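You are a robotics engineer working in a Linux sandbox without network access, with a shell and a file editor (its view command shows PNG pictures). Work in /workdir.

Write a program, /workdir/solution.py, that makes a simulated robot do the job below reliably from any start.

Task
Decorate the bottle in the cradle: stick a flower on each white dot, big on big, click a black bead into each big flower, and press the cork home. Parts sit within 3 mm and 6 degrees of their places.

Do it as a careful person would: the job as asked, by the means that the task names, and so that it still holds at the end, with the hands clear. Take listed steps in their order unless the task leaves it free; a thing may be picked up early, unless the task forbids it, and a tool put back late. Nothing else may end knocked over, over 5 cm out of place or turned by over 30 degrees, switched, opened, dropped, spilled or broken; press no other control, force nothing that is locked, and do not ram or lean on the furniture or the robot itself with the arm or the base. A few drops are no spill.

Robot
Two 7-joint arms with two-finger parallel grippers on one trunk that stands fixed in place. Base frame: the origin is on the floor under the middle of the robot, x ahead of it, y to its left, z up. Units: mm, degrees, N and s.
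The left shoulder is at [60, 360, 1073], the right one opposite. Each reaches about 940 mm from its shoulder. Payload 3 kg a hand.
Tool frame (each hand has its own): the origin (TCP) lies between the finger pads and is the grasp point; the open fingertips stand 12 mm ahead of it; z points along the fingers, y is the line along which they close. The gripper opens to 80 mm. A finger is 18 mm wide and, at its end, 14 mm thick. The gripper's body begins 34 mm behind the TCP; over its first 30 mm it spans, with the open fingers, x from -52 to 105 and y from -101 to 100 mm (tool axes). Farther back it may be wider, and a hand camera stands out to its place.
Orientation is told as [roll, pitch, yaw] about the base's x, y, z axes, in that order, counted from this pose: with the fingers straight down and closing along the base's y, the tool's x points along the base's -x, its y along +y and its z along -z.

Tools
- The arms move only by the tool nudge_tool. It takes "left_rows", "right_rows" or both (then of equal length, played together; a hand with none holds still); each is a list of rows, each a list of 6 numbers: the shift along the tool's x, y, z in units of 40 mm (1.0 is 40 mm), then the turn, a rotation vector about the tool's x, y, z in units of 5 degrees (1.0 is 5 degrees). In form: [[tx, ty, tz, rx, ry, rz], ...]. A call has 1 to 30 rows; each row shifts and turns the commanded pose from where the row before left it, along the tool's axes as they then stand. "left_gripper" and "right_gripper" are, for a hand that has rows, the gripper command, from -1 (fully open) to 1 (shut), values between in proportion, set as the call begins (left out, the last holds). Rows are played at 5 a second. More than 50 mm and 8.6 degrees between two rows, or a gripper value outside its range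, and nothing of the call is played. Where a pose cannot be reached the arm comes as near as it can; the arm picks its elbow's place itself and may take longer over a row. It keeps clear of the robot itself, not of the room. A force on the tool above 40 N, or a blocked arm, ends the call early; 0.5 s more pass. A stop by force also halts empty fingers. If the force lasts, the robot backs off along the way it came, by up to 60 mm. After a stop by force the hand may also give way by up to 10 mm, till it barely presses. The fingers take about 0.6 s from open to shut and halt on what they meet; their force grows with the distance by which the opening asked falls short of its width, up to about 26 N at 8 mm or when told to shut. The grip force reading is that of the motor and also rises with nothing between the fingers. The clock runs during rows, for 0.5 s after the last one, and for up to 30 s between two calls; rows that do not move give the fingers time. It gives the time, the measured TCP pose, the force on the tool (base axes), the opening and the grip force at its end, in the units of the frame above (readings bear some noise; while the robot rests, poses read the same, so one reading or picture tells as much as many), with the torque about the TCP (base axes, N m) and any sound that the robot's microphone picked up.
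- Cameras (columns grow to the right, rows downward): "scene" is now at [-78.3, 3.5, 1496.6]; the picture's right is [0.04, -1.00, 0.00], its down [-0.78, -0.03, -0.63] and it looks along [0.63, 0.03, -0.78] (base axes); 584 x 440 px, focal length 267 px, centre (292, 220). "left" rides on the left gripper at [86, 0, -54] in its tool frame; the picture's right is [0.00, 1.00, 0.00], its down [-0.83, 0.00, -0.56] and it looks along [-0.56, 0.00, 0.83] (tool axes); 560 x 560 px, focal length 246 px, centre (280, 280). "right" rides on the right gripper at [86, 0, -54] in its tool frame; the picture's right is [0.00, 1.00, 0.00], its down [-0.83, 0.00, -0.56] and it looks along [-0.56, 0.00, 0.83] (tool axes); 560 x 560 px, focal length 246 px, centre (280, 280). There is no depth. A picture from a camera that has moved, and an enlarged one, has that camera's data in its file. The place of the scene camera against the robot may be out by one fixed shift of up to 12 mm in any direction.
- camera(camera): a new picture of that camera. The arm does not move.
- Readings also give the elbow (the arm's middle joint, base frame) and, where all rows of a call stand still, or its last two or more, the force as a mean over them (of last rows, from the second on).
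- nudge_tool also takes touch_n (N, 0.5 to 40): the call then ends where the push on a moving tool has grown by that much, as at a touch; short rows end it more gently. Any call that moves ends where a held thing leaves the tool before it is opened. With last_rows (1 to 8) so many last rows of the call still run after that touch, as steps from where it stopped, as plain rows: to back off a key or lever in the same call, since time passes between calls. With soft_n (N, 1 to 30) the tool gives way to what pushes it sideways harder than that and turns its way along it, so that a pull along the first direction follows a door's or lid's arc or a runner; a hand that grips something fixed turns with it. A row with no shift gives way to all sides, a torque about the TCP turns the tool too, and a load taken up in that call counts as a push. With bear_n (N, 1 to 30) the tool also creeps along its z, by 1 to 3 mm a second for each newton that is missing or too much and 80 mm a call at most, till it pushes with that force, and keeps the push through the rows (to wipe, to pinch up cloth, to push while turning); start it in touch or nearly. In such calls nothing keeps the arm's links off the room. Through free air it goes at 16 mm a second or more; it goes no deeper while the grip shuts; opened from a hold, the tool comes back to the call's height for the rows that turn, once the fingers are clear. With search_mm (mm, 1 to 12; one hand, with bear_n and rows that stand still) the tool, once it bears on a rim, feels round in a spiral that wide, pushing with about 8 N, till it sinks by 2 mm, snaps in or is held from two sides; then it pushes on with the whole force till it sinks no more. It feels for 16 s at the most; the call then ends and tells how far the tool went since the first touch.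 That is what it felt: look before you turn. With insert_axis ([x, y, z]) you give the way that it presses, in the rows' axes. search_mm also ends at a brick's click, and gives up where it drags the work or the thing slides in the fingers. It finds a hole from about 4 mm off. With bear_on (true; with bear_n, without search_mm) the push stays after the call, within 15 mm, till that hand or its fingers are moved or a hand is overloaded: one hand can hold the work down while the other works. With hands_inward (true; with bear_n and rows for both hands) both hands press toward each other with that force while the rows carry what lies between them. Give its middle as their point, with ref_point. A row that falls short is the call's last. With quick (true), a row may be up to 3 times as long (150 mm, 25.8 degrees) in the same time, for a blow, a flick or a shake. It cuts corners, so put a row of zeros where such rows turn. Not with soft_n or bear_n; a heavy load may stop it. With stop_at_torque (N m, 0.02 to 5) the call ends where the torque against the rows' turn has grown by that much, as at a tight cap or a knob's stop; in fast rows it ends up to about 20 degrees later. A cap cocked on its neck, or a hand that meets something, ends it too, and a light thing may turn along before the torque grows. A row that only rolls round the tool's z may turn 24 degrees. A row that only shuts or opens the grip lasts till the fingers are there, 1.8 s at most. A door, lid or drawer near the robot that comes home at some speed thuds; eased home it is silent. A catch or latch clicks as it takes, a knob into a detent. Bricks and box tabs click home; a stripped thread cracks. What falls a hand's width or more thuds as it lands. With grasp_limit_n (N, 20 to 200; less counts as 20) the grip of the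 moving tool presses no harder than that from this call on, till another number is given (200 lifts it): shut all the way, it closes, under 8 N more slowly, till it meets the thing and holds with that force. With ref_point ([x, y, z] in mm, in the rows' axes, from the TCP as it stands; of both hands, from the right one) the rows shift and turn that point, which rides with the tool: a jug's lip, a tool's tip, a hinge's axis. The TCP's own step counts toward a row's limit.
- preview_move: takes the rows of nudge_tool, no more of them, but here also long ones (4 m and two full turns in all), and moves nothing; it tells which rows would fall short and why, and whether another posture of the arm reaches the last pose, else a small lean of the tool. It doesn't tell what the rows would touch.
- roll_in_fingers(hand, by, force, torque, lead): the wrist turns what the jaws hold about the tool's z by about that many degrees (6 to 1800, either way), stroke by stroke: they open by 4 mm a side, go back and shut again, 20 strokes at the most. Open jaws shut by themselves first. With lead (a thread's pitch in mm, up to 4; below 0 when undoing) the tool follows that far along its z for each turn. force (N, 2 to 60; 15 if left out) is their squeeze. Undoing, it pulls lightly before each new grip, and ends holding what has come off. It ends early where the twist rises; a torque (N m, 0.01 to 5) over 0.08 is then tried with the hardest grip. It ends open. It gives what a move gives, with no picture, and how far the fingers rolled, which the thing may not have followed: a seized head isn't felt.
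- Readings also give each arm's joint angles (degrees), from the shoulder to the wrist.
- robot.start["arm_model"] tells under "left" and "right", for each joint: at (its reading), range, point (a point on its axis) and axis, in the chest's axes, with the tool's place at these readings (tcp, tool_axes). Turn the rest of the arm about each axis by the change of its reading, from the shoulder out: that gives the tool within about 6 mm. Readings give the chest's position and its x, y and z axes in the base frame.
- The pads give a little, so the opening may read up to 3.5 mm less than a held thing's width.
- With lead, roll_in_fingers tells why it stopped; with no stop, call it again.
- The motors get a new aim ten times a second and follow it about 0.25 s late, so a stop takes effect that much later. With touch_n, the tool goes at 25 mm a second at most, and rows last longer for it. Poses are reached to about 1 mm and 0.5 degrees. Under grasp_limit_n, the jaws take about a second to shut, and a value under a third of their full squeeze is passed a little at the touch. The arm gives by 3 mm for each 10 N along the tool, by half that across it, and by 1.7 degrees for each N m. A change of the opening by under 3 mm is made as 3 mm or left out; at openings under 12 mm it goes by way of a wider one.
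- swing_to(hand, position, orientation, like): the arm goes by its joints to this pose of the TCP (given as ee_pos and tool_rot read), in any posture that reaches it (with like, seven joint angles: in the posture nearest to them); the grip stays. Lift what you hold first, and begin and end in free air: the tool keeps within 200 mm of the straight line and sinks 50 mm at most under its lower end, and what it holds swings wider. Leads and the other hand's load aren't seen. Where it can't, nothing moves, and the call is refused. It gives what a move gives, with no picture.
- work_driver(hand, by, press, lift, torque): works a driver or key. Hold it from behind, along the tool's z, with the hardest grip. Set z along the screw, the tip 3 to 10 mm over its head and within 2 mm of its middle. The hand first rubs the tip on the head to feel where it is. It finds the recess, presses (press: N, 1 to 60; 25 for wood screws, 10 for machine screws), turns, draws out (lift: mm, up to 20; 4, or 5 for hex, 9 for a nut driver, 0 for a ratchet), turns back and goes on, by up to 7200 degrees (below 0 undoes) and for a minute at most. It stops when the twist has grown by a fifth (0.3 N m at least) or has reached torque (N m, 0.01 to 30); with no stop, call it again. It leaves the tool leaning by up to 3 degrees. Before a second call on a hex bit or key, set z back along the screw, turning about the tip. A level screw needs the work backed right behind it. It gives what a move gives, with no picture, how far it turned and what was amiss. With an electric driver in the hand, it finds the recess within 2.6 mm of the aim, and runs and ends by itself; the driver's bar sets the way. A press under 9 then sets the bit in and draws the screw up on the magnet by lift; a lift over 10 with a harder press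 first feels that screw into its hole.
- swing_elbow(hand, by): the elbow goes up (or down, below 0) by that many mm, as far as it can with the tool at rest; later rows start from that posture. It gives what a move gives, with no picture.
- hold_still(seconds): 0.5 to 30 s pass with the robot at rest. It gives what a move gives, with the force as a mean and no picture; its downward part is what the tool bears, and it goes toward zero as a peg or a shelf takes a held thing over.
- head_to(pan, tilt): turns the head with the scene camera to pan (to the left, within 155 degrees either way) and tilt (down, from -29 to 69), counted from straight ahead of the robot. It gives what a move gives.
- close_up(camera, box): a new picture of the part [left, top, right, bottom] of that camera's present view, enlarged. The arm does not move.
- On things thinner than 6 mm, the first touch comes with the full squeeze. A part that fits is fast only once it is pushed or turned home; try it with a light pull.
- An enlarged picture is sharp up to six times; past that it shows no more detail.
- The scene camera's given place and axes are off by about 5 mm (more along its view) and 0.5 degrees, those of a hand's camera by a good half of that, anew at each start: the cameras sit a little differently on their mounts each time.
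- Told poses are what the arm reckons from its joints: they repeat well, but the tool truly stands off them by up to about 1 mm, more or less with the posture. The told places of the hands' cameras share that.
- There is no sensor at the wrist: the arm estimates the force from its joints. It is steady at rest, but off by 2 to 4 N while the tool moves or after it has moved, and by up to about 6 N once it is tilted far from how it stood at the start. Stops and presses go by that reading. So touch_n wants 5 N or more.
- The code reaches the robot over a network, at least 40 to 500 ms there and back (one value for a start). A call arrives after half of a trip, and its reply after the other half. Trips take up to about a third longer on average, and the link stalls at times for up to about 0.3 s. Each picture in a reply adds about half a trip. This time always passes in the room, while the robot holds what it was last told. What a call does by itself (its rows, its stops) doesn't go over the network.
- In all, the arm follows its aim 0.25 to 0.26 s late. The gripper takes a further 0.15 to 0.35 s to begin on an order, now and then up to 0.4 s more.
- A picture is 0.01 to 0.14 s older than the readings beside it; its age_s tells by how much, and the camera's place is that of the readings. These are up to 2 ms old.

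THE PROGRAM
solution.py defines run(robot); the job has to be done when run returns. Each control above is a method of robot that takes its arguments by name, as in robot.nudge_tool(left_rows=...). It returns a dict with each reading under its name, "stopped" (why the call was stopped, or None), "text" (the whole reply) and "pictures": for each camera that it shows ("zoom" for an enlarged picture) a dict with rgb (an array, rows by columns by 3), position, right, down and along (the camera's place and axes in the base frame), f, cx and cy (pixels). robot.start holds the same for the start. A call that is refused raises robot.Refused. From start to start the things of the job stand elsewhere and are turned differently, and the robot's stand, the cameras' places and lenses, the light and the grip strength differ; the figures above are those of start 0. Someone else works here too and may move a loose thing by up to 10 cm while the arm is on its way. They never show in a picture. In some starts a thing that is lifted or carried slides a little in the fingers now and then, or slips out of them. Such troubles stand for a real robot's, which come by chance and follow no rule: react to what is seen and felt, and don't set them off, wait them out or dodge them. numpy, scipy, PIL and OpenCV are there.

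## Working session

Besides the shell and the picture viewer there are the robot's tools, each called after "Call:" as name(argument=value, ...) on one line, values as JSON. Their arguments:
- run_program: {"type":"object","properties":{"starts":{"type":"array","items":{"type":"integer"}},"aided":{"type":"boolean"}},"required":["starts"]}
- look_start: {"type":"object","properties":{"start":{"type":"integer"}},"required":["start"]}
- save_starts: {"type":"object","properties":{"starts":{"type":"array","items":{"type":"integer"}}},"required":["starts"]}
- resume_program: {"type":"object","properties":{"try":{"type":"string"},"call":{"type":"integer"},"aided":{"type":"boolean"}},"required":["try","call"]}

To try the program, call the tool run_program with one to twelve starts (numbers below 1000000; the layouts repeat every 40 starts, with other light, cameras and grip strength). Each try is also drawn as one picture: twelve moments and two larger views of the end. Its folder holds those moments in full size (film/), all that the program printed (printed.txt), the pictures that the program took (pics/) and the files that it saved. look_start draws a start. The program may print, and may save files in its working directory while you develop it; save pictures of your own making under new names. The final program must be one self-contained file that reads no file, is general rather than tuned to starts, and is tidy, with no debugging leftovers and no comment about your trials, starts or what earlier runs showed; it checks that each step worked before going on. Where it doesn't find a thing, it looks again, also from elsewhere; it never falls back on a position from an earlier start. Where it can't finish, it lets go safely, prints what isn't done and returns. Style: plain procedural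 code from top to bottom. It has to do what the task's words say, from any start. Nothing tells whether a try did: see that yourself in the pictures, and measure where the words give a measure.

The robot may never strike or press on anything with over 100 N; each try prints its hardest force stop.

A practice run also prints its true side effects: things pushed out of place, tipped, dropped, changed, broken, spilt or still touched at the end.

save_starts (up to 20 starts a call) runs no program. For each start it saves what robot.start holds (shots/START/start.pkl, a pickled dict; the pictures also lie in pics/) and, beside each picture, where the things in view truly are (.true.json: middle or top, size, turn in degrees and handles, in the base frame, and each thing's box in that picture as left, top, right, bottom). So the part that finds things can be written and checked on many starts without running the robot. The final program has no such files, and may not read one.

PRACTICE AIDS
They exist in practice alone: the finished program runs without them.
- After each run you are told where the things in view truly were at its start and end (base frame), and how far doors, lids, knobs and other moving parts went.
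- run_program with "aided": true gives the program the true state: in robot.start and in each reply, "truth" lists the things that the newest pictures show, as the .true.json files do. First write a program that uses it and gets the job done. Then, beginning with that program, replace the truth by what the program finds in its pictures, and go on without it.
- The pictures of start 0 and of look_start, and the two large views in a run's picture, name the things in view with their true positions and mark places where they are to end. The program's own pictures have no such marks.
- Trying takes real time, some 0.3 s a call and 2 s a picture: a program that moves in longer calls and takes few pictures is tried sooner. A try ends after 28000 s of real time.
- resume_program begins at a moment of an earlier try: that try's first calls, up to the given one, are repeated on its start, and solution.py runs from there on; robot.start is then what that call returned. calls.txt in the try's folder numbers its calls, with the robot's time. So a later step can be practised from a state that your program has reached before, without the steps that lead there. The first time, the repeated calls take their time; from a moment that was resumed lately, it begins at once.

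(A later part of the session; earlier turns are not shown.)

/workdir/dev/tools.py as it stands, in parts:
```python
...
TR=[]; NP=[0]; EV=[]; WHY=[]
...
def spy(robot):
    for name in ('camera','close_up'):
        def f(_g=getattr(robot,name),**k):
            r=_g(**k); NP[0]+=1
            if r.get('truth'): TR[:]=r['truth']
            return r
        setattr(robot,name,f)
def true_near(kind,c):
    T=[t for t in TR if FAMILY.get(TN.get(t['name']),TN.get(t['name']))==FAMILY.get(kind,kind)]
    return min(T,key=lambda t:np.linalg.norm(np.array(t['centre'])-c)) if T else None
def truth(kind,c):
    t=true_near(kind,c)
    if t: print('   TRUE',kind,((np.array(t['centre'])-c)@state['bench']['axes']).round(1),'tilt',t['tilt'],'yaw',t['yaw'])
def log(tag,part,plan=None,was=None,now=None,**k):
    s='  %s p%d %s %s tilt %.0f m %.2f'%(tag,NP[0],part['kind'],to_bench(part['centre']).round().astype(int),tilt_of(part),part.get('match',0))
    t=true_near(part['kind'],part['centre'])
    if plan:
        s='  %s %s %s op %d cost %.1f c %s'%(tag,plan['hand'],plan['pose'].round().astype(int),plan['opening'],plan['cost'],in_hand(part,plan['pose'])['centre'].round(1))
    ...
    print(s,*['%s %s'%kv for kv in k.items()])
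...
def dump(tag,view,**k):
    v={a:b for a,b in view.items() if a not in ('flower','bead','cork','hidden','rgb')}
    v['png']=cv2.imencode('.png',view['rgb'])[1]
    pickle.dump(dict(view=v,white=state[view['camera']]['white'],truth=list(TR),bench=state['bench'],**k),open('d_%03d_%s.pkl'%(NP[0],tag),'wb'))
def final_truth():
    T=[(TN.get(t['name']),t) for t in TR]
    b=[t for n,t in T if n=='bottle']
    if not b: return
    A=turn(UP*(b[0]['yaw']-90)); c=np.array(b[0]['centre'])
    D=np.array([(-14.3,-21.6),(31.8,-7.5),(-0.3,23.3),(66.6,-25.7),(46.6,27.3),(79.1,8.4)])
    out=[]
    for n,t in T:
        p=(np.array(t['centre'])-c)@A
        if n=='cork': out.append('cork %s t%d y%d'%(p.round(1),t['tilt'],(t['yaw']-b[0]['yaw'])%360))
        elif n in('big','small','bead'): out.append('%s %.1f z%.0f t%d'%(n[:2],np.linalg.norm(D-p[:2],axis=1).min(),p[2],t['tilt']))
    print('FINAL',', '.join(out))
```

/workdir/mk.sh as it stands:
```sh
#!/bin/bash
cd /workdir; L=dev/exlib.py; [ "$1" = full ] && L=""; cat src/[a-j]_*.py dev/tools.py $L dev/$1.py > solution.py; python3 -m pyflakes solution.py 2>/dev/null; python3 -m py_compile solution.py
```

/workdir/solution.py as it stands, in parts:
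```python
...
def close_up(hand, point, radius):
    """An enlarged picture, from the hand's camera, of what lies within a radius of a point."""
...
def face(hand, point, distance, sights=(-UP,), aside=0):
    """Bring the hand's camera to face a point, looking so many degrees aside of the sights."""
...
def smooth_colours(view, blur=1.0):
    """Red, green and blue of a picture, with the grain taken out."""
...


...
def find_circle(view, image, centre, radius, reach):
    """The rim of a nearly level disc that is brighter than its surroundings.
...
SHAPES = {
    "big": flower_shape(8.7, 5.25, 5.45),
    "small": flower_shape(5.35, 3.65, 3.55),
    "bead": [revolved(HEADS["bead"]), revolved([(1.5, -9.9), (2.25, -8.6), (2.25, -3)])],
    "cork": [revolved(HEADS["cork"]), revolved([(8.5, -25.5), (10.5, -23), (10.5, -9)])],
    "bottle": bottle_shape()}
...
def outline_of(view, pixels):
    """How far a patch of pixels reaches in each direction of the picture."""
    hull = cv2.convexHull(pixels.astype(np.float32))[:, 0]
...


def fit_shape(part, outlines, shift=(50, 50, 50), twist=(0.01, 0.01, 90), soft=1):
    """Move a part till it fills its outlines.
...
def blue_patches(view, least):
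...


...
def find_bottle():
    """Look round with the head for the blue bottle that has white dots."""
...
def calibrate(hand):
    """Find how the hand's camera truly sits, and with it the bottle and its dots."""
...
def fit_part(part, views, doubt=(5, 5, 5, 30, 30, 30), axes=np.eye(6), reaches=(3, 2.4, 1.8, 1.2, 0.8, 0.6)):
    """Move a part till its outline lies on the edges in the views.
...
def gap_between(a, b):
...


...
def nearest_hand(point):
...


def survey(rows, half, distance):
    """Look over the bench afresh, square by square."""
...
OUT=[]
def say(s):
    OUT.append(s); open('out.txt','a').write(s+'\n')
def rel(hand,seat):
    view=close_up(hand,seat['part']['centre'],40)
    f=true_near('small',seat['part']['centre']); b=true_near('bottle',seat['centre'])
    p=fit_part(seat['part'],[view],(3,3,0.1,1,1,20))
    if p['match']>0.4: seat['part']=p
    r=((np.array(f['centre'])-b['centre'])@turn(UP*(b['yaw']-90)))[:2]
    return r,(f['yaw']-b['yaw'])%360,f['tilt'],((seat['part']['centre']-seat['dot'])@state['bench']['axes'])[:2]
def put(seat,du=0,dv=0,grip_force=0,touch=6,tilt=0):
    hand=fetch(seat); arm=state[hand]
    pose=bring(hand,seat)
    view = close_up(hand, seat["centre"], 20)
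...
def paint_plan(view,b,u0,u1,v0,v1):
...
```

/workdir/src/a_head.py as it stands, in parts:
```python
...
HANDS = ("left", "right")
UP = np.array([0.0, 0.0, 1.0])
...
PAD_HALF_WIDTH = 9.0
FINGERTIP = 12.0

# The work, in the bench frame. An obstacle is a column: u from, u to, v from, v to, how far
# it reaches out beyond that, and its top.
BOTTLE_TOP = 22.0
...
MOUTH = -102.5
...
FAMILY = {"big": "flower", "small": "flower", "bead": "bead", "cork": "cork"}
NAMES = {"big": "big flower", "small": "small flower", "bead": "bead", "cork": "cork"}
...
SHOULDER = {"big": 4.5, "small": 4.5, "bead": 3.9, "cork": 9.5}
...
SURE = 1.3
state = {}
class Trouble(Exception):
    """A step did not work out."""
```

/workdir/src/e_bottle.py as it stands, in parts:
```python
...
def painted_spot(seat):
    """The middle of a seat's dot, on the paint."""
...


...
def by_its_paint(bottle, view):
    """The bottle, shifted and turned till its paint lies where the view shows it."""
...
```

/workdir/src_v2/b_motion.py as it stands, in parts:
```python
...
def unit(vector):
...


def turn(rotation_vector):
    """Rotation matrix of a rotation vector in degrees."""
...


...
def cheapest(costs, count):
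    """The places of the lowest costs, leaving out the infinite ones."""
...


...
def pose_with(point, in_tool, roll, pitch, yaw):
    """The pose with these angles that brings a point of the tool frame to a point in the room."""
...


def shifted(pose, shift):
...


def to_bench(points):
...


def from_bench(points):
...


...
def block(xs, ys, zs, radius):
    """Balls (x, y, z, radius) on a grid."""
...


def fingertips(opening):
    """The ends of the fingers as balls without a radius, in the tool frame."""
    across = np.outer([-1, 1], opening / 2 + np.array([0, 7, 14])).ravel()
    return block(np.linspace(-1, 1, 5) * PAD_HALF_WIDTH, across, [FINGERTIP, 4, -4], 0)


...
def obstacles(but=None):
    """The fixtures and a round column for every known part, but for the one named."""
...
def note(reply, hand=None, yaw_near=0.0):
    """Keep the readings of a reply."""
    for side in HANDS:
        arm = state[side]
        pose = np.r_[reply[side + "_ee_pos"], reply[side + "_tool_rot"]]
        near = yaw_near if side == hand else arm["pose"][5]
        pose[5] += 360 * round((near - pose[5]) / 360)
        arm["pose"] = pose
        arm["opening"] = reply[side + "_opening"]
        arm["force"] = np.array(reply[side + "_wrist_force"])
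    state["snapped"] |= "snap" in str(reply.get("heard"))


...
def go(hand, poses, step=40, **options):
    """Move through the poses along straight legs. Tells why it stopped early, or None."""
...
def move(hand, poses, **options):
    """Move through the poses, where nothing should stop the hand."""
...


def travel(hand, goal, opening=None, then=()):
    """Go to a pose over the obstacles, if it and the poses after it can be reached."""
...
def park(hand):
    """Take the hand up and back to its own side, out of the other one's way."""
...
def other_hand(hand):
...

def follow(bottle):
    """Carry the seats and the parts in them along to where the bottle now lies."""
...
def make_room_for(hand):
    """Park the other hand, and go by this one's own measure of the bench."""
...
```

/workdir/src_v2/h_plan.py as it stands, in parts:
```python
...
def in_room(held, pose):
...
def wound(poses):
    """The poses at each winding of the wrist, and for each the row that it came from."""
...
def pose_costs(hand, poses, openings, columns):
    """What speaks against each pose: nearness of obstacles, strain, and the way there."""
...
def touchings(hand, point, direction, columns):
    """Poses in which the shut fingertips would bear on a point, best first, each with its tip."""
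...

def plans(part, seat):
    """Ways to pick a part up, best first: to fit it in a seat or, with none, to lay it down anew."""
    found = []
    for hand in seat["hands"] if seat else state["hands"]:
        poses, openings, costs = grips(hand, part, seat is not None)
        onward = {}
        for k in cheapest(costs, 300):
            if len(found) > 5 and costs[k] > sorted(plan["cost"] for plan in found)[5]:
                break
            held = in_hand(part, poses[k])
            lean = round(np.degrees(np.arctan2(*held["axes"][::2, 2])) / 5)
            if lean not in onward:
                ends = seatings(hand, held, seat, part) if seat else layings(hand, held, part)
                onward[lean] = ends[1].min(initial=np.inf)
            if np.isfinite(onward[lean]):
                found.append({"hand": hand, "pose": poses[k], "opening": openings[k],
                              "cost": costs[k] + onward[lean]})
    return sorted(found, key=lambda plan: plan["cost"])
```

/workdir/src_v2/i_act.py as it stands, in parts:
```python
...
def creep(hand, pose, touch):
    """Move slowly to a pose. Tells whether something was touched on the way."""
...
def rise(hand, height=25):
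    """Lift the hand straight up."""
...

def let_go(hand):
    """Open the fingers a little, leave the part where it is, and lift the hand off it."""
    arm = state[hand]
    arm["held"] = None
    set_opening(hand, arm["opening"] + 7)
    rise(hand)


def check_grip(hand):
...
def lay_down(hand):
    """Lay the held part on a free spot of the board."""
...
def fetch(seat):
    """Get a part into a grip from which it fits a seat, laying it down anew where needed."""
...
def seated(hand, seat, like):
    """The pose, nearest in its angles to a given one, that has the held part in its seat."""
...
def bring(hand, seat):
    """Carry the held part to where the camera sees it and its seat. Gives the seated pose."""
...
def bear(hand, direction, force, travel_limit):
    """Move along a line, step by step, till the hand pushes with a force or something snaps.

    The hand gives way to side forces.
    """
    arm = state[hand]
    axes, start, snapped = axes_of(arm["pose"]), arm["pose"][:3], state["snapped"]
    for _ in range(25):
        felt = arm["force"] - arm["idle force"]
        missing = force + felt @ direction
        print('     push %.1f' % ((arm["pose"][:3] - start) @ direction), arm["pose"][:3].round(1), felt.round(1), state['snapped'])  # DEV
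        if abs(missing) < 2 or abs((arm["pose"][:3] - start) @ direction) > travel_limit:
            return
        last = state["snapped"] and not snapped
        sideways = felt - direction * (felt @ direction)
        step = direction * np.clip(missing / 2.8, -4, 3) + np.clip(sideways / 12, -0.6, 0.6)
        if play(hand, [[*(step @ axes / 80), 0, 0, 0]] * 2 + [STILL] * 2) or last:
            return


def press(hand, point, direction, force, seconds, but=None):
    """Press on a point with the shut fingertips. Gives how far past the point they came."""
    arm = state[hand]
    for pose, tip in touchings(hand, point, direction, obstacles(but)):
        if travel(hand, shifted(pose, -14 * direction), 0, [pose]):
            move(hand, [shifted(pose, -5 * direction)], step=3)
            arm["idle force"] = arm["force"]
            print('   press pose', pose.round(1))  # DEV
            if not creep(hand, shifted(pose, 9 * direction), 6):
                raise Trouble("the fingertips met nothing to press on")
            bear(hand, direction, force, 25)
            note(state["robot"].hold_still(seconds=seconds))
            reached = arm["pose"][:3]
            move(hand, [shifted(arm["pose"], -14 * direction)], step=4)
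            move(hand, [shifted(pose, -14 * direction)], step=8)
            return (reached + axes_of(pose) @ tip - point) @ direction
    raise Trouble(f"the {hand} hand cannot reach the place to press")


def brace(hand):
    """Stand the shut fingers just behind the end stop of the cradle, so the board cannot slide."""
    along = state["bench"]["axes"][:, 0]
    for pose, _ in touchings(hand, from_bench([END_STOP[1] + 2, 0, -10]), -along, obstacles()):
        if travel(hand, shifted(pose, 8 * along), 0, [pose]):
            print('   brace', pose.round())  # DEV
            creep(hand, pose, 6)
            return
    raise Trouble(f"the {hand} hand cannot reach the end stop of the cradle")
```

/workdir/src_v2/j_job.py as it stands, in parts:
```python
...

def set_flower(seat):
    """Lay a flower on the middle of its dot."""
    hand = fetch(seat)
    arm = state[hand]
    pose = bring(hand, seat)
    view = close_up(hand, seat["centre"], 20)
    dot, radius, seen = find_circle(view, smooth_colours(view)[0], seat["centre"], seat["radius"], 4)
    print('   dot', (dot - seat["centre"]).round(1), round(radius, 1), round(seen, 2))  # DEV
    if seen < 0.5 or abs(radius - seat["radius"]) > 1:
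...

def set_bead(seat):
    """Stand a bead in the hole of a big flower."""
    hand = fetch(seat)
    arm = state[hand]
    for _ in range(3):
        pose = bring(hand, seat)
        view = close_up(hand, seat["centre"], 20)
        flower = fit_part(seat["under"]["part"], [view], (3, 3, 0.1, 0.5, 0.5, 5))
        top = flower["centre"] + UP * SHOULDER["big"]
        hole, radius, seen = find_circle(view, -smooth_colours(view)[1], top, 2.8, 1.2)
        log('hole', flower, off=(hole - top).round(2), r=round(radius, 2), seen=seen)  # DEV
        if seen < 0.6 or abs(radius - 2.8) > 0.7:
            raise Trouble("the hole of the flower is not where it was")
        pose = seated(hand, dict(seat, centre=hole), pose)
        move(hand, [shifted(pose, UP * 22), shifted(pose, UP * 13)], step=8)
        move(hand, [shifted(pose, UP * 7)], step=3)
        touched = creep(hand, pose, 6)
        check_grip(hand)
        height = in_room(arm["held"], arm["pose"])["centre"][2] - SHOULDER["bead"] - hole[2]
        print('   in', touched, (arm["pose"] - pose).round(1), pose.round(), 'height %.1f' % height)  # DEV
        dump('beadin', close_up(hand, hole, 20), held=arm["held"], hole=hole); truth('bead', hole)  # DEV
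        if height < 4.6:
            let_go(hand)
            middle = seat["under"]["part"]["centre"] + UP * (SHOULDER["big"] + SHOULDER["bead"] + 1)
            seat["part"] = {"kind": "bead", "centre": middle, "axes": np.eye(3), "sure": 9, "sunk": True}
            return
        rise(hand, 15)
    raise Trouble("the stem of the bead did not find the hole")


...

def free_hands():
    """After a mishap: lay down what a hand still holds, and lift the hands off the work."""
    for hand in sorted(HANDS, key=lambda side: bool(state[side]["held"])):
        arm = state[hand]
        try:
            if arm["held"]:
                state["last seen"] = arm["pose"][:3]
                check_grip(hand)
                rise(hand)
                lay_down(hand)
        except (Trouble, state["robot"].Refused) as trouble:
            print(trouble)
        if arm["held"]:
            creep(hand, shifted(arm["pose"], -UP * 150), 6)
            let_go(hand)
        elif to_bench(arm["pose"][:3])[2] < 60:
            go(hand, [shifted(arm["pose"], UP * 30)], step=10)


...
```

```bash
cd /workdir; python3 - <<'E'
def sub(f,a,b,n=1):
    s=open(f).read(); assert s.count(a)>=1,(f,a); open(f,'w').write(s.replace(a,b) if n==0 else s.replace(a,b,n))
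sub('src/b_motion.py','''    state["snapped"] |= "snap" in str(reply.get("heard"))
''','''    sounds = str(reply.get("heard"))
    if "snap" in sounds or "pop" in sounds:
        state["snapped"] = sounds.rfind("snap") > sounds.rfind("pop")
''')
sub('src/h_plan.py','''def plans(part, seat):''','''def nudgings(hand, flower):
    """Poses with a side of the shut fingers close by a flower, best first, each with the way to push.

    Toward the neck is best, for that way the bottle slides freely in its cradle.
    """
    foot = flower["centre"] - UP * (SHOULDER[flower["kind"]] - 2.5)
    apart = SHAPES[flower["kind"]][0][:, 0].max() + FINGER_THICKNESS + 2
    swings, sides, pitches, _ = block(range(-180, 180, 15), [-90, 90], range(-30, 46, 15), 0).T
    ways = turn(np.outer(swings, UP)) @ -state["bottle"]["axes"][:, 0]
    poses, rows = wound(np.array([
        pose_with(foot - way * apart, [-PAD_HALF_WIDTH * np.sign(pitch), 0, FINGERTIP],
                  0, pitch, np.degrees(np.arctan2(way[1], way[0])) + side)
        for way, side, pitch in zip(ways, sides, pitches)]))
    costs = pose_costs(hand, poses, 3, obstacles(flower)) + np.abs(swings[rows]) / 15 + np.abs(pitches[rows]) / 60
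    return [(poses[k], ways[rows[k]]) for k in cheapest(costs, 15)]


def plans(part, seat):''')
sub('src/a_head.py','FINGERTIP = 12.0\n','FINGERTIP = 12.0\nFINGER_THICKNESS = 14.0\n')
sub('src/b_motion.py','opening / 2 + np.array([0, 7, 14])','opening / 2 + np.linspace(0, FINGER_THICKNESS, 3)')
sub('src/i_act.py','''def let_go(hand):''','''def let_go(hand, wider=7):''')
sub('src/i_act.py','arm["opening"] + 7)','arm["opening"] + wider)')
sub('src/i_act.py','''def press(hand, point, direction, force, seconds, but=None):
    """Press on a point with the shut fingertips. Gives how far past the point they came."""
    arm = state[hand]
    for pose, tip in touchings(hand, point, direction, obstacles(but)):''','''def press(hand, point, direction, force, seconds, but, slope=0):
    """Press on a point with the shut fingertips, which dip toward the side of the slope.

    Gives how far past the point they came, or None if the hand cannot get there.
    """
    arm = state[hand]
    for pose, tip in touchings(hand, point, unit(direction - slope), obstacles(but)):''')
sub('src/i_act.py','''@ direction
    raise Trouble(f"the {hand} hand cannot reach the place to press")''','''@ direction
    return None''')
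s=open('src/j_job.py').read()
a=s.index('def set_flower'); b=s.index('def set_bead')
s=s[:a]+'''def inward_of(seat):
    """A level vector toward the bottle's middle line: nothing near that line, 1 long at the edge."""
    across = state["bottle"]["axes"][:, 1]
    aside = (seat["centre"] - state["bottle"]["centre"]) @ across
    return -across * np.sign(aside) * np.clip((abs(aside) - 15) / 12, 0, 1)


def dot_in(view, seat):
    """The middle of a seat's dot as a view shows it."""
    dot, radius, seen = find_circle(view, smooth_colours(view)[0], painted_spot(seat), seat["radius"], 4)
    print('   dot', (dot - seat["centre"]).round(1), round(radius, 1), round(seen, 2))  # DEV
    if seen < 0.5 or abs(radius - seat["radius"]) > 1:
        raise Trouble("the dot is not where it was")
    return np.r_[dot[:2], seat["centre"][2]]


def set_flower(seat):
    """Lay a flower on its dot, a hair toward the flat of the bottle."""
    hand = fetch(seat)
    arm = state[hand]
    pose = bring(hand, seat)
    dot = dot_in(close_up(hand, seat["centre"], 20), seat)
    place = dot + 0.7 * inward_of(seat)
    pose = seated(hand, dict(seat, centre=place), pose)
    aim = place + UP * SHOULDER[seat["kind"]]
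    for lift in (8, 8, 0):
        move(hand, [shifted(pose, UP * 20), shifted(pose, UP * 9)], step=8)
        move(hand, [shifted(pose, UP * 4)], step=3)
        creep(hand, shifted(pose, -4 * UP), 6)
        check_grip(hand)
        flower = in_room(arm["held"], arm["pose"])
        flower["centre"][2] = aim[2]
        view = close_up(hand, aim, 20)
        dump('contact', view, part=flower, aim=aim)  # DEV
        flower = fit_part(flower, [view], (2, 2, 0.1, 1, 1, 5))
        miss = (flower["centre"] - aim) * [1, 1, 0]
        log('contact', flower, off=(arm["pose"] - pose).round(1), miss=miss.round(1))  # DEV
        if np.linalg.norm(miss) < 1 or not lift:
            break
        pose = shifted(pose, (arm["pose"][:3] - pose[:3]) * [1, 1, 0] - miss)
        rise(hand, lift)
    let_go(hand)
    state["last seen"] = aim
    flower = fit_part(flower, [close_up(hand, aim, 22)], (3, 3, 0.1, 1, 1, 10))
    log('released', flower, miss=(flower["centre"] - aim).round(1))  # DEV
    if flower["match"] > 0.45:
        seat["part"] = dict(flower, centre=flower["centre"] + seat["centre"] - dot)
    if not seat["part"] or gap_between(seat["part"], seat) > 2.4:
        raise Trouble("the flower did not stay on the middle of its dot")


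'''+s[b:]
s=s.replace('''    touched = creep(hand, pose, 6)''','''    creep(hand, pose, 6)''').replace("print('   in', touched, (arm","print('   in', (arm")
a=s.index('    arm["idle force"] = arm["force"]\n    touched = creep(hand, shifted(pose, outward * 7), 10)'); b=s.index('def free_hands')
s=s[:a]+'''    arm["idle force"] = arm["force"]
    home = shifted(pose, -outward * state["slid"])
    creep(hand, shifted(home, outward * 7), 10)
    print('   in', state["slid"], ((arm["pose"] - home)[:3] @ state["bench"]["axes"]).round(1), arm["force"])  # DEV
    state["slid"] = 0
    close_up(hand, seat["centre"], 40); truth('cork', seat["centre"])  # DEV
    if (arm["pose"] - home)[:3] @ outward > 11:
        move(hand, [shifted(pose, outward * 24)], step=5)
        raise Trouble("the cork did not find the neck")
    bear(hand, -outward, 30, 30)
    bear(hand, -outward, 11, 15)
    close_up(hand, seat["centre"], 40); truth('cork', seat["centre"]); truth('bottle', seat["centre"])  # DEV
    cork = in_room(arm["held"], arm["pose"])
    follow(dict(state["bottle"], centre=state["bottle"]["centre"] + (home - pose)[:3]))
    seat["part"] = dict(cork, centre=seat["centre"] + outward * SHOULDER["cork"], sunk=True)
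    let_go(hand, 14)
    seat["home"] = state["snapped"]


def top_of(part):
    return part["centre"] + part["axes"][:, 2] * SHAPES[part["kind"]][0][:, 2].max()


def bead_in(seat):
    return next((other["part"] for other in state["seats"] if other.get("under") is seat), None)


def press_flower(hand, seat):
    """Press a flower onto its dot. At the rounded edge of the bottle, press on its inner side."""
    part, inward = bead_in(seat) or seat["part"], inward_of(seat)
    point = top_of(part) + 3.5 * inward * (part is seat["part"])
    force, slope = [(14, 0.14), (18, 0.1), (12, 0.19)][(seat["tries"] - 1) % 3]
    return press(hand, point, -UP, force, 2.5, part, slope * inward) is not None


def lie_of(hand, seat):
    """Look, from where the hand stands, how the bottle lies and how far a flower is off its dot."""
    view = close_up(hand, seat["centre"], 60)
    follow(by_its_paint(state["bottle"], view))
    flower = fit_part(seat["part"], [close_up(hand, seat["part"]["centre"], 22)], (3, 3, 0.1, 0.5, 0.5, 10))
    dump('lie', view, bottle=state["bottle"], seats=state["seats"]); PAINT.append(state["bottle"]["match"]); REL.append(true_rel(flower))  # DEV
    if flower["match"] < 0.35:
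        raise Trouble("the flower is not where it was")
    seat["part"] = flower
    return flower["centre"] - seat["centre"]


def try_flower(hand, seat):
    """Nudge a flower from the side: a loose one slides, one that sticks takes the bottle along."""
    arm = state[hand]
    for pose, way in nudgings(hand, seat["part"]):
        if travel(hand, shifted(pose, UP * 16), 0, [pose, shifted(pose, 6 * way)]):
            break
    else:
        return False
    move(hand, [shifted(pose, UP * 8)], step=4)
    if creep(hand, pose, 6):
        raise Trouble("the fingers did not get down beside the flower")
    before, flower, bottle, idle = lie_of(hand, seat), seat["part"], state["bottle"], arm["force"]
    seen = flower
    for push in np.arange(2.5, 9, 0.7):
        move(hand, [shifted(pose, push * way)], step=1)
        seen = fit_part(seen, [close_up(hand, seen["centre"], 22)], (3, 3, 0.1, 0.5, 0.5, 10))
        if (seen["centre"] - flower["centre"]) @ way > 1.2 or (idle - arm["force"]) @ way > 7:
            break
    else:
        raise Trouble("the fingers did not meet the flower")
    felt = (idle - arm["force"]) @ way  # DEV
    move(hand, [pose], step=2)
    slip = (lie_of(hand, seat) - before) @ way
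    state["slid"] += (bottle["centre"] - state["bottle"]["centre"]) @ bottle["axes"][:, 0]
    seat.update(home=slip < 0.6, lie=None)
    say('%s v%.0f try%d %s %s pitch %.0f way %s push %.1f f %.1f moved %.1f slip %.2f (true %.2f) from %s slid %.1f paint %.2f' % (seat["kind"], to_bench(seat["centre"])[1], seat["tries"], hand[0], 'STUCK' if seat["home"] else 'loose', pose[4], (way @ bottle["axes"])[:2].round(1), push, felt, (seen["centre"] - flower["centre"]) @ way, slip, (REL[-1] - REL[-2]) @ way @ np.eye(1)[0] if False else float((REL[-1] - REL[-2]) @ way), (before @ bottle["axes"])[:2].round(1), state["slid"], min(PAINT[-2:])))  # DEV
    rise(hand, 16)
    return True


def press_home(hand, seat):
    """Press a bead or the cork till it snaps in, or has shown that it goes no deeper."""
    part, outward = dict(seat["part"], axes=seat["axes"]), seat["axes"][:, 2]
    if part["kind"] == "cork":
        brace(other_hand(hand))
    depth = press(hand, top_of(part), -outward, 30 if seat["tries"] < 3 else 34, 0.5, seat["part"])
    if depth is None:
        return False
    print('   pressed %.1f' % depth, state["snapped"])  # DEV
    seat["home"] = state["snapped"] or (seat["tries"] > 2 and depth > -1.5)
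    return True


def with_either_hand(step, seat):
    """Do a step with the hand that is at work or, where that cannot reach, with the other."""
    for hand in sorted(seat["hands"], key=lambda side: side != state["busy"]):
        make_room_for(hand)
        if step(hand, seat):
            return
    raise Trouble(f"no hand can reach the {NAMES[seat['kind']]} in its place")


# ---------------------------------------------------------------- the job

def look_down():
    """A view of the bottle from above, and the bottle as its outline shows it."""
    hands = sorted(state["hands"], key=lambda side: side != state["busy"])
    for _ in range(2):
        middle = state["bottle"]["centre"]
        if not any(face(hand, middle + UP * BOTTLE_TOP, 230) for hand in hands):
            raise Trouble("no hand can get a view of the bottle")
        view = close_up(state["busy"], middle, 150)
        fits = [fit_shape(state["bottle"], [outline_of(view, patch)], (50, 50, 0.01))
                for patch in blue_patches(view, 3000)[:2]]
        bottle = min(fits, key=lambda fit: fit["misfit"], default=None)
        if bottle and bottle["misfit"] < 2:
            return view, bottle
        park(state["busy"])
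        rough = find_bottle()
        follow(dict(rough, centre=np.r_[rough["centre"][:2], middle[2]]))
    raise Trouble("the bottle was lost from sight")


def check_seat(seat, view):
    """See whether a seat's part is still there, and still as it should be."""
    part = fit_part(seat["part"], [view], (3, 3, 0.1, 0.5, 0.5, 5))
    lie = ((part["centre"] - seat["centre"]) @ state["bottle"]["axes"])[:2]
    log(' seat', part, off=lie.round(1))  # DEV
    seat["part"] = part
    if part["match"] < 0.3:
        seat.update(part=None, home=False)
    elif seat["kind"] == "cork":
        seat["home"] &= -lie[0] < SHOULDER["cork"] + 0.5
    elif seat["kind"] != "bead":
        if seat["lie"] is None:
            seat["lie"] = lie
        if np.linalg.norm(lie - seat["lie"]) > 1 and seat["home"]: say('shifted %s %s' % (seat["kind"], (lie - seat["lie"]).round(1)))  # DEV
        seat["home"] &= np.linalg.norm(lie - seat["lie"]) < 1
        if np.linalg.norm(lie) > 2.4 and not bead_in(seat):
            say('off %s %s' % (seat["kind"], lie.round(1)))  # DEV
            seat.update(part=None, home=False)
            state["loose"].append(part)


def check_work():
    """Look at the bottle from above: where it lies now, and which parts are in place."""
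    view, bottle = look_down()
    follow(bottle)
    follow(by_its_paint(bottle, view))
    bottle = state["bottle"]
    dump('check', view, bottle=bottle, seats=state["seats"])  # DEV
    print('  check p%d' % NP[0], to_bench(bottle["centre"]).round(1), 'yaw %.1f misfit %.2f paint %.2f' % (np.degrees(np.arctan2(*(state["bench"]["axes"].T @ bottle["axes"])[1::-1, 0])), bottle["misfit"], bottle["match"])); truth('bottle', bottle["centre"])  # DEV
    cradle = dict(bottle, centre=bottle["centre"] + state["slid"] * bottle["axes"][:, 0])
    if gap_between(cradle, state["bench"]) > 9:
        for hand in state["hands"]:
            height = state[hand]["bench"]["centre"][2]
            state[hand]["bench"] = dict(cradle, centre=np.r_[cradle["centre"][:2], height])
        state["bench"] = state[state["busy"]]["bench"]
    for seat in state["seats"]:
        if seat["part"]:
            check_seat(seat, view)


def attempt(step, *things):
    """Do a step. Tells whether it worked out, and prints what went wrong if not."""
    try:
        step(*things)
    except (Trouble, state["robot"].Refused, ValueError, cv2.error) as trouble:
        print(trouble)
        say('! %s: %s' % (step.__name__, str(trouble)[:90])); isinstance(trouble, Trouble) or __import__('traceback').print_exc(file=open('out.txt', 'a'))  # DEV
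        return False
    return True


def put_aside(hand):
    check_grip(hand)
    rise(hand)
    lay_down(hand)


def free_hand(hand):
    """Lay down what a hand still holds, and lift it off the work."""
    arm = state[hand]
    if arm["held"]:
        attempt(put_aside, hand)
    if arm["held"]:
        creep(hand, shifted(arm["pose"], -UP * 150), 6)
        state["last seen"] = arm["pose"][:3]
        let_go(hand)
    elif to_bench(arm["pose"][:3])[2] < 60:
        go(hand, [shifted(arm["pose"], UP * 30)], step=10)


def free_hands():
    for hand in sorted(HANDS, key=lambda side: bool(state[side]["held"])):
        attempt(free_hand, hand)


def list_seats():
    """The places that take a part, in the order of the job; the flowers from the neck on."""
    hands = state["hands"]
    dots = max((state[hand]["dots"] for hand in hands), key=len)
    flowers = [{"kind": "big" if dot["radius"] > 8.5 else "small", "radius": dot["radius"], "hands": hands,
                "centre": np.r_[dot["centre"][:2], from_bench(UP * BOTTLE_TOP)[2]], "axes": np.eye(3)}
               for dot in sorted(dots, key=lambda dot: to_bench(dot["centre"])[0])]
    beads = [{"kind": "bead", "under": seat, "hands": hands, "axes": np.eye(3),
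              "centre": seat["centre"] + UP * 2 * SHOULDER["big"]} for seat in flowers if seat["kind"] == "big"]
    beads.sort(key=lambda seat: -to_bench(seat["centre"])[1])
    cork = {"kind": "cork", "hands": [nearest_hand(from_bench([MOUTH - 300, 0, 0]))],
            "centre": from_bench([MOUTH, 0, 0]), "axes": state["bench"]["axes"] @ turn([0, -90, 0])}
    seats = flowers + beads + [cork]
    for seat in seats:
        seat.update(part=None, home=False, lie=None, tries=0, tried=[])
    return seats


def prepare():
    """Find the bottle, calibrate the hands' cameras on it, note its paint, look over the bench."""
    for hand in HANDS:
        park(hand)
    state["bench"] = state["bottle"] = find_bottle()
    state["hands"] = [hand for hand in HANDS if calibrate(hand) or calibrate(hand)]
    if not state["hands"]:
        raise Trouble("the bottle could not be measured")
    state["seats"] = list_seats()
    view, bottle = look_down()
    follow(bottle)
    state["paint"] = paint_plan(view, bottle)[0]
    for seat in state["seats"]:
        if FAMILY[seat["kind"]] == "flower":
            seat["centre"] = dot_in(view, seat)
    survey([-40], 150, 330)
    print('loose', [(p['kind'], to_bench(p['centre'])[:2].round().tolist()) for p in state['loose'] if p['sure'] > SURE])  # DEV


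def next_seat():
    for seat in state["seats"]:
        if not seat["home"] and seat["tries"] < 8 and seat.get("under", {"home": True})["home"]:
            return seat
    return None


def fill(seat):
    """One try at getting a part into a seat and fast there."""
    print('SEAT', seat['kind'], to_bench(seat['centre']).round(), 'try', seat['tries'], 't', round(time.time() - T0))  # DEV
    family = FAMILY[seat["kind"]]
    seat["tries"] += 1
    state.update({"tried": seat["tried"], "snapped": False, "last seen": None})
    if not seat["part"]:
        {"flower": set_flower, "bead": set_bead, "cork": set_cork}[family](seat)
    if family == "flower":
        with_either_hand(press_flower, seat)
        with_either_hand(try_flower, seat)
    elif not seat["home"]:
        with_either_hand(press_home, seat)


def run(robot):
    state.clear()
    state.update(robot=robot, loose=[], seats=[], snapped=False, slid=0)
    for hand in HANDS:
        state[hand] = {"pose": np.zeros(6), "mount": np.zeros(9), "held": None}
    note(robot.start)

    ready = attempt(prepare) or attempt(prepare)
    while ready and (seat := next_seat()):
        worked = attempt(fill, seat)
        free_hands()
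        attempt(check_work)
        if not worked and state["last seen"] is not None:
            attempt(look_over, nearest_hand(state["last seen"]), state["last seen"], 125, 280)
    for hand in HANDS:
        attempt(park, hand)

    undone = [NAMES[seat["kind"]] for seat in state["seats"] if not seat["home"]]
    if not ready:
        print("Not done: nothing was put on the bottle.")
    elif undone:
        print("Not done: " + ", ".join(undone) + ".")
    else:
        print("Done: every part is in its place.")


'''
s=s.replace("(REL[-1] - REL[-2]) @ way @ np.eye(1)[0] if False else ","")
open('src/j_job.py','w').write(s)
s=open('dev/tools.py').read()
s=s.replace("TR=[];","T0=time.time(); PAINT=[]; REL=[]; TR=[];")
s=s.replace("    print('FINAL',', '.join(out))","    say('FINAL '+', '.join(out))")
s+='''def say(s):
    open('out.txt','a').write(s+'\\n'); print('#',s)
def quiet():
    import builtins
    globals()['print']=lambda *a,**k: builtins.print(*a,**k,file=open('log.txt','a'))
def true_rel(part):
    f=true_near(part['kind'],part['centre']); b=true_near('bottle',part['centre'])
    if not f or not b: return np.full(3,np.nan)
    A=turn(UP*(b['yaw']-90))
    return state['bench']['axes']@((np.array(f['centre'])-b['centre'])@A)
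'''
open('dev/tools.py','w').write(s)
open('dev/full.py','w').write('''real_run=run
def run(robot):
    spy(robot); quiet()
    real_run(robot)
    say('HOME %s tries %s real %d'%(''.join(str(int(s['home'])) for s in state['seats']),[s['tries'] for s in state['seats']],time.time()-T0))
    final_truth()
''')
sub('dev/tools.py',"not in ('flower','bead','cork','hidden','rgb')","not in ('flower','bead','cork','hidden','rgb','rims')")
E
./mk.sh full; grep -n "last seen" solution.py
```

```text
1428:        state["last seen"] = part["centre"]
1436:                near = state["last seen"] = lay_down(plan["hand"])["centre"]
1598:    state["last seen"] = aim
1831:        state["last seen"] = arm["pose"][:3]
1891:    state.update({"tried": seat["tried"], "snapped": False, "last seen": None})
1913:        if not worked and state["last seen"] is not None:
1914:            attempt(look_over, nearest_hand(state["last seen"]), state["last seen"], 125, 280)
```

Call:
run_program(starts=[0,3,4,24], aided=true)

```text
start 0: the program ran to its end; ended at 986 s after 618 calls; force stops 0; side effects: none; picture: runs/034_start0/film.png
truly, at the start (base frame, mm): big resin flower middle [434.0, 65.0, 773.0], turned -110.0 degrees; big resin flower middle [834.0, -210.0, 764.0], turned -100.0 degrees; big resin flower middle [586.0, -82.0, 773.0], turned 13.0 degrees; small resin flower middle [520.0, 219.0, 773.0], turned -60.0 degrees; small resin flower middle [628.0, -184.0, 773.0], turned 162.0 degrees; small resin flower middle [747.0, -103.0, 775.0], turned 62.0 degrees; centre bead middle [475.0, 232.0, 775.0], turned -119.0 degrees; centre bead middle [486.0, -60.0, 775.0], turned 107.0 degrees; bottle cork middle [408.0, 234.0, 785.0], turned -134.0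 degrees; fan vanes middle [715.0, 474.0, 959.0], turned to 0.0 degrees (shut 0.0, open 180.0); stem-painted bottle middle [560.0, 76.0, 791.0], turned 45.0 degrees; test card middle [537.0, 340.0, 760.0], turned -40.0 degrees; flower project board middle [559.0, 36.0, 776.0], turned -45.0 degrees; banding wheel plate middle [785.0, 304.0, 809.0], turned to -0.0 degrees (shut 0.0, open 180.0); money plant middle [860.0, 74.0, 842.0], turned -45.0 degrees; banding wheel middle [785.0, 304.0, 777.0], turned -45.0 degrees
truly, at the end (base frame, mm): big resin flower middle [540.0, 66.0, 817.0], turned -108.0 degrees; big resin flower middle [583.0, 43.0, 817.0], turned -96.0 degrees; big resin flower middle [582.0, 87.0, 817.0], turned 37.0 degrees; small resin flower middle [619.0, 57.0, 817.0], turned -71.0 degrees; small resin flower middle [627.0, 22.0, 817.0], turned -173.0 degrees; small resin flower middle [596.0, 5.0, 817.0], turned 127.0 degrees; centre bead middle [540.0, 66.0, 825.0], turned -91.0 degrees; centre bead middle [582.0, 87.0, 825.0], turned 74.0 degrees; centre bead middle [583.0, 43.0, 825.0], turned -148.0 degrees; bottle cork middle [491.0, 144.0, 791.0], turned -134.0 degrees; rubber stamp middle [396.0, 679.0, 856.0], turned -35.0 degrees; ink pad lid middle [313.0, 766.0, 835.0], turned to -0.0 degrees (shut 0.0, open 150.0); ink pad middle [314.0, 767.0, 826.0], turned -45.0 degrees; fan vanes middle [715.0, 474.0, 959.0], turned to 0.0 degrees (shut 0.0, open 180.0); test card middle [537.0, 340.0, 760.0], turned -40.0 degrees
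truly, parts that move: fan vanes turns from 0 (shut) to 180 (open) degrees: 0 at the start, 0 to 0 on the way, 0 at the end; banding wheel plate turns from 0 (shut) to 180 (open) degrees: -0 at the start, -0 to -0 on the way, -0 at the end; ink pad lid turns from 0 (shut) to 150 (open) degrees: -0 at the start, -0 to -0 on the way, -0 at the end; fan speed dial turns from 0 (shut) to 120 (open) degrees: 0 at the start, 0 to 0 on the way, 0 at the end

start 3: the program ran to its end; ended at 1031 s after 810 calls; force stops 0; side effects: none; picture: runs/034_start3/film.png
truly, at the start (base frame, mm): big resin flower middle [627.0, -200.0, 773.0], turned 169.0 degrees; big resin flower middle [763.0, -122.0, 773.0], turned 127.0 degrees; big resin flower middle [800.0, -155.0, 775.0], turned -22.0 degrees; small resin flower middle [590.0, -178.0, 764.0], turned 106.0 degrees; small resin flower middle [604.0, -138.0, 773.0], turned -61.0 degrees; small resin flower middle [718.0, -252.0, 773.0], turned 176.0 degrees; centre bead middle [600.0, 116.0, 775.0], turned -83.0 degrees; centre bead middle [472.0, 85.0, 775.0], turned -130.0 degrees; centre bead middle [460.0, 141.0, 775.0], turned 122.0 degrees; bottle cork middle [515.0, 128.0, 785.0], turned -134.0 degrees; flower project board middle [665.0, -70.0, 776.0], turned -45.0 degrees; test card middle [643.0, 234.0, 760.0], turned -40.0 degrees; stem-painted bottle middle [666.0, -30.0, 791.0], turned 45.0 degrees; fan vanes middle [821.0, 368.0, 959.0], turned to 0.0 degrees (shut 0.0, open 180.0)
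truly, at the end (base frame, mm): big resin flower middle [688.0, -60.0, 817.0], turned -133.0 degrees; big resin flower middle [643.0, -35.0, 817.0], turned 147.0 degrees; big resin flower middle [686.0, -16.0, 817.0], turned -25.0 degrees; small resin flower middle [721.0, -48.0, 817.0], turned 95.0 degrees; small resin flower middle [730.0, -86.0, 817.0], turned -31.0 degrees; small resin flower middle [697.0, -99.0, 817.0], turned -166.0 degrees; centre bead middle [686.0, -16.0, 825.0], turned 107.0 degrees; centre bead middle [688.0, -60.0, 825.0], turned -107.0 degrees; centre bead middle [643.0, -35.0, 825.0], turned -144.0 degrees; bottle cork middle [600.0, 44.0, 791.0], turned -137.0 degrees; rubber stamp middle [502.0, 573.0, 856.0], turned -35.0 degrees; ink pad lid middle [419.0, 660.0, 835.0], turned to -0.0 degrees (shut 0.0, open 150.0); ink pad middle [420.0, 661.0, 826.0], turned -45.0 degrees
truly, parts that move: fan vanes turns from 0 (shut) to 180 (open) degrees: 0 at the start, 0 to 0 on the way, 0 at the end; ink pad lid turns from 0 (shut) to 150 (open) degrees: -0 at the start, -0 to -0 on the way, -0 at the end; banding wheel plate turns from 0 (shut) to 180 (open) degrees: -0 at the start, -0 to -0 on the way, -0 at the end; fan speed dial turns from 0 (shut) to 120 (open) degrees: 0 at the start, 0 to 0 on the way, 0 at the end

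start 4: the program ran to its end; ended at 880 s after 685 calls; force stops 0; side effects: none; picture: runs/034_start4/film.png
truly, at the start (base frame, mm): big resin flower middle [718.0, -107.0, 774.0], turned -85.0 degrees; big resin flower middle [900.0, -261.0, 764.0], turned -56.0 degrees; big resin flower middle [702.0, -224.0, 774.0], turned 49.0 degrees; small resin flower middle [583.0, -81.0, 773.0], turned -54.0 degrees; small resin flower middle [805.0, -63.0, 773.0], turned -108.0 degrees; small resin flower middle [617.0, -225.0, 764.0], turned 79.0 degrees; centre bead middle [509.0, 214.0, 775.0], turned 24.0 degrees; centre bead middle [652.0, -256.0, 766.0], turned 79.0 degrees; bottle cork middle [479.0, 163.0, 785.0], turned -135.0 degrees; stem-painted bottle middle [631.0, 5.0, 791.0], turned 45.0 degrees; test card middle [608.0, 269.0, 760.0], turned -40.0 degrees; flower project board middle [629.0, -35.0, 776.0], turned -45.0 degrees; fan vanes middle [786.0, 403.0, 959.0], turned to 0.0 degrees (shut 0.0, open 180.0); banding wheel plate middle [856.0, 233.0, 809.0], turned to -0.0 degrees (shut 0.0, open 180.0); money plant middle [931.0, 3.0, 842.0], turned -45.0 degrees; banding wheel middle [856.0, 233.0, 777.0], turned -45.0 degrees
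truly, at the end (base frame, mm): big resin flower middle [608.0, -3.0, 817.0], turned -72.0 degrees; big resin flower middle [652.0, -26.0, 817.0], turned -90.0 degrees; big resin flower middle [649.0, 18.0, 817.0], turned 51.0 degrees; small resin flower middle [686.0, -12.0, 817.0], turned -53.0 degrees; small resin flower middle [664.0, -63.0, 817.0], turned -58.0 degrees; small resin flower middle [694.0, -46.0, 817.0], turned -96.0 degrees; centre bead middle [608.0, -3.0, 825.0], turned -127.0 degrees; centre bead middle [649.0, 18.0, 825.0], turned 70.0 degrees; centre bead middle [652.0, -26.0, 825.0], turned -120.0 degrees; bottle cork middle [560.0, 75.0, 791.0], turned 45.0 degrees; rubber stamp middle [467.0, 608.0, 856.0], turned -35.0 degrees; ink pad lid middle [384.0, 695.0, 835.0], turned to -0.0 degrees (shut 0.0, open 150.0); ink pad middle [385.0, 696.0, 826.0], turned -45.0 degrees
truly, parts that move: fan vanes turns from 0 (shut) to 180 (open) degrees: 0 at the start, 0 to 0 on the way, 0 at the end; banding wheel plate turns from 0 (shut) to 180 (open) degrees: -0 at the start, -0 to -0 on the way, -0 at the end; ink pad lid turns from 0 (shut) to 150 (open) degrees: -0 at the start, -0 to -0 on the way, -0 at the end; fan speed dial turns from 0 (shut) to 120 (open) degrees: 0 at the start, 0 to 0 on the way, 0 at the end

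start 24: the program ran to its end; ended at 2175 s after 1827 calls; force stops 0; side effects: fb cork on the floor; picture: runs/034_start24/film.png
truly, at the start (base frame, mm): big resin flower middle [633.0, -155.0, 764.0], turned -21.0 degrees; big resin flower middle [583.0, 41.0, 774.0], turned -173.0 degrees; big resin flower middle [759.0, -91.0, 773.0], turned 60.0 degrees; small resin flower middle [587.0, 136.0, 773.0], turned -96.0 degrees; small resin flower middle [695.0, 75.0, 773.0], turned -150.0 degrees; small resin flower middle [712.0, -203.0, 764.0], turned 95.0 degrees; centre bead middle [562.0, 222.0, 775.0], turned -149.0 degrees; centre bead middle [710.0, 387.0, 775.0], turned -125.0 degrees; centre bead middle [543.0, 230.0, 768.0], turned 129.0 degrees; bottle cork middle [704.0, 426.0, 785.0], turned -180.0 degrees; stem-painted bottle middle [700.0, 207.0, 791.0], turned 0.0 degrees; flower project board middle [670.0, 180.0, 776.0], turned -90.0 degrees; test card middle [870.0, 410.0, 760.0], turned -85.0 degrees
truly, at the end (base frame, mm): big resin flower middle [724.0, 219.0, 817.0], turned -36.0 degrees; big resin flower middle [681.0, 237.0, 817.0], turned -175.0 degrees; big resin flower middle [693.0, 190.0, 817.0], turned -38.0 degrees; small resin flower middle [672.0, 153.0, 817.0], turned -64.0 degrees; small resin flower middle [726.0, 172.0, 817.0], turned -117.0 degrees; small resin flower middle [705.0, 140.0, 817.0], turned 153.0 degrees; centre bead middle [724.0, 219.0, 825.0], turned 90.0 degrees; centre bead middle [681.0, 237.0, 825.0], turned -137.0 degrees; centre bead middle [693.0, 190.0, 825.0], turned -125.0 degrees; bottle cork middle [451.0, 1550.0, 16.0], turned -106.0 degrees
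truly, parts that move: banding wheel plate turns from 0 (shut) to 180 (open) degrees: -0 at the start, -0 to -0 on the way, -0 at the end; fan vanes turns from 0 (shut) to 180 (open) degrees: 0 at the start, 0 to 0 on the way, 0 at the end; fan speed dial turns from 0 (shut) to 120 (open) degrees: 0 at the start, 0 to 0 on the way, 0 at the end
```

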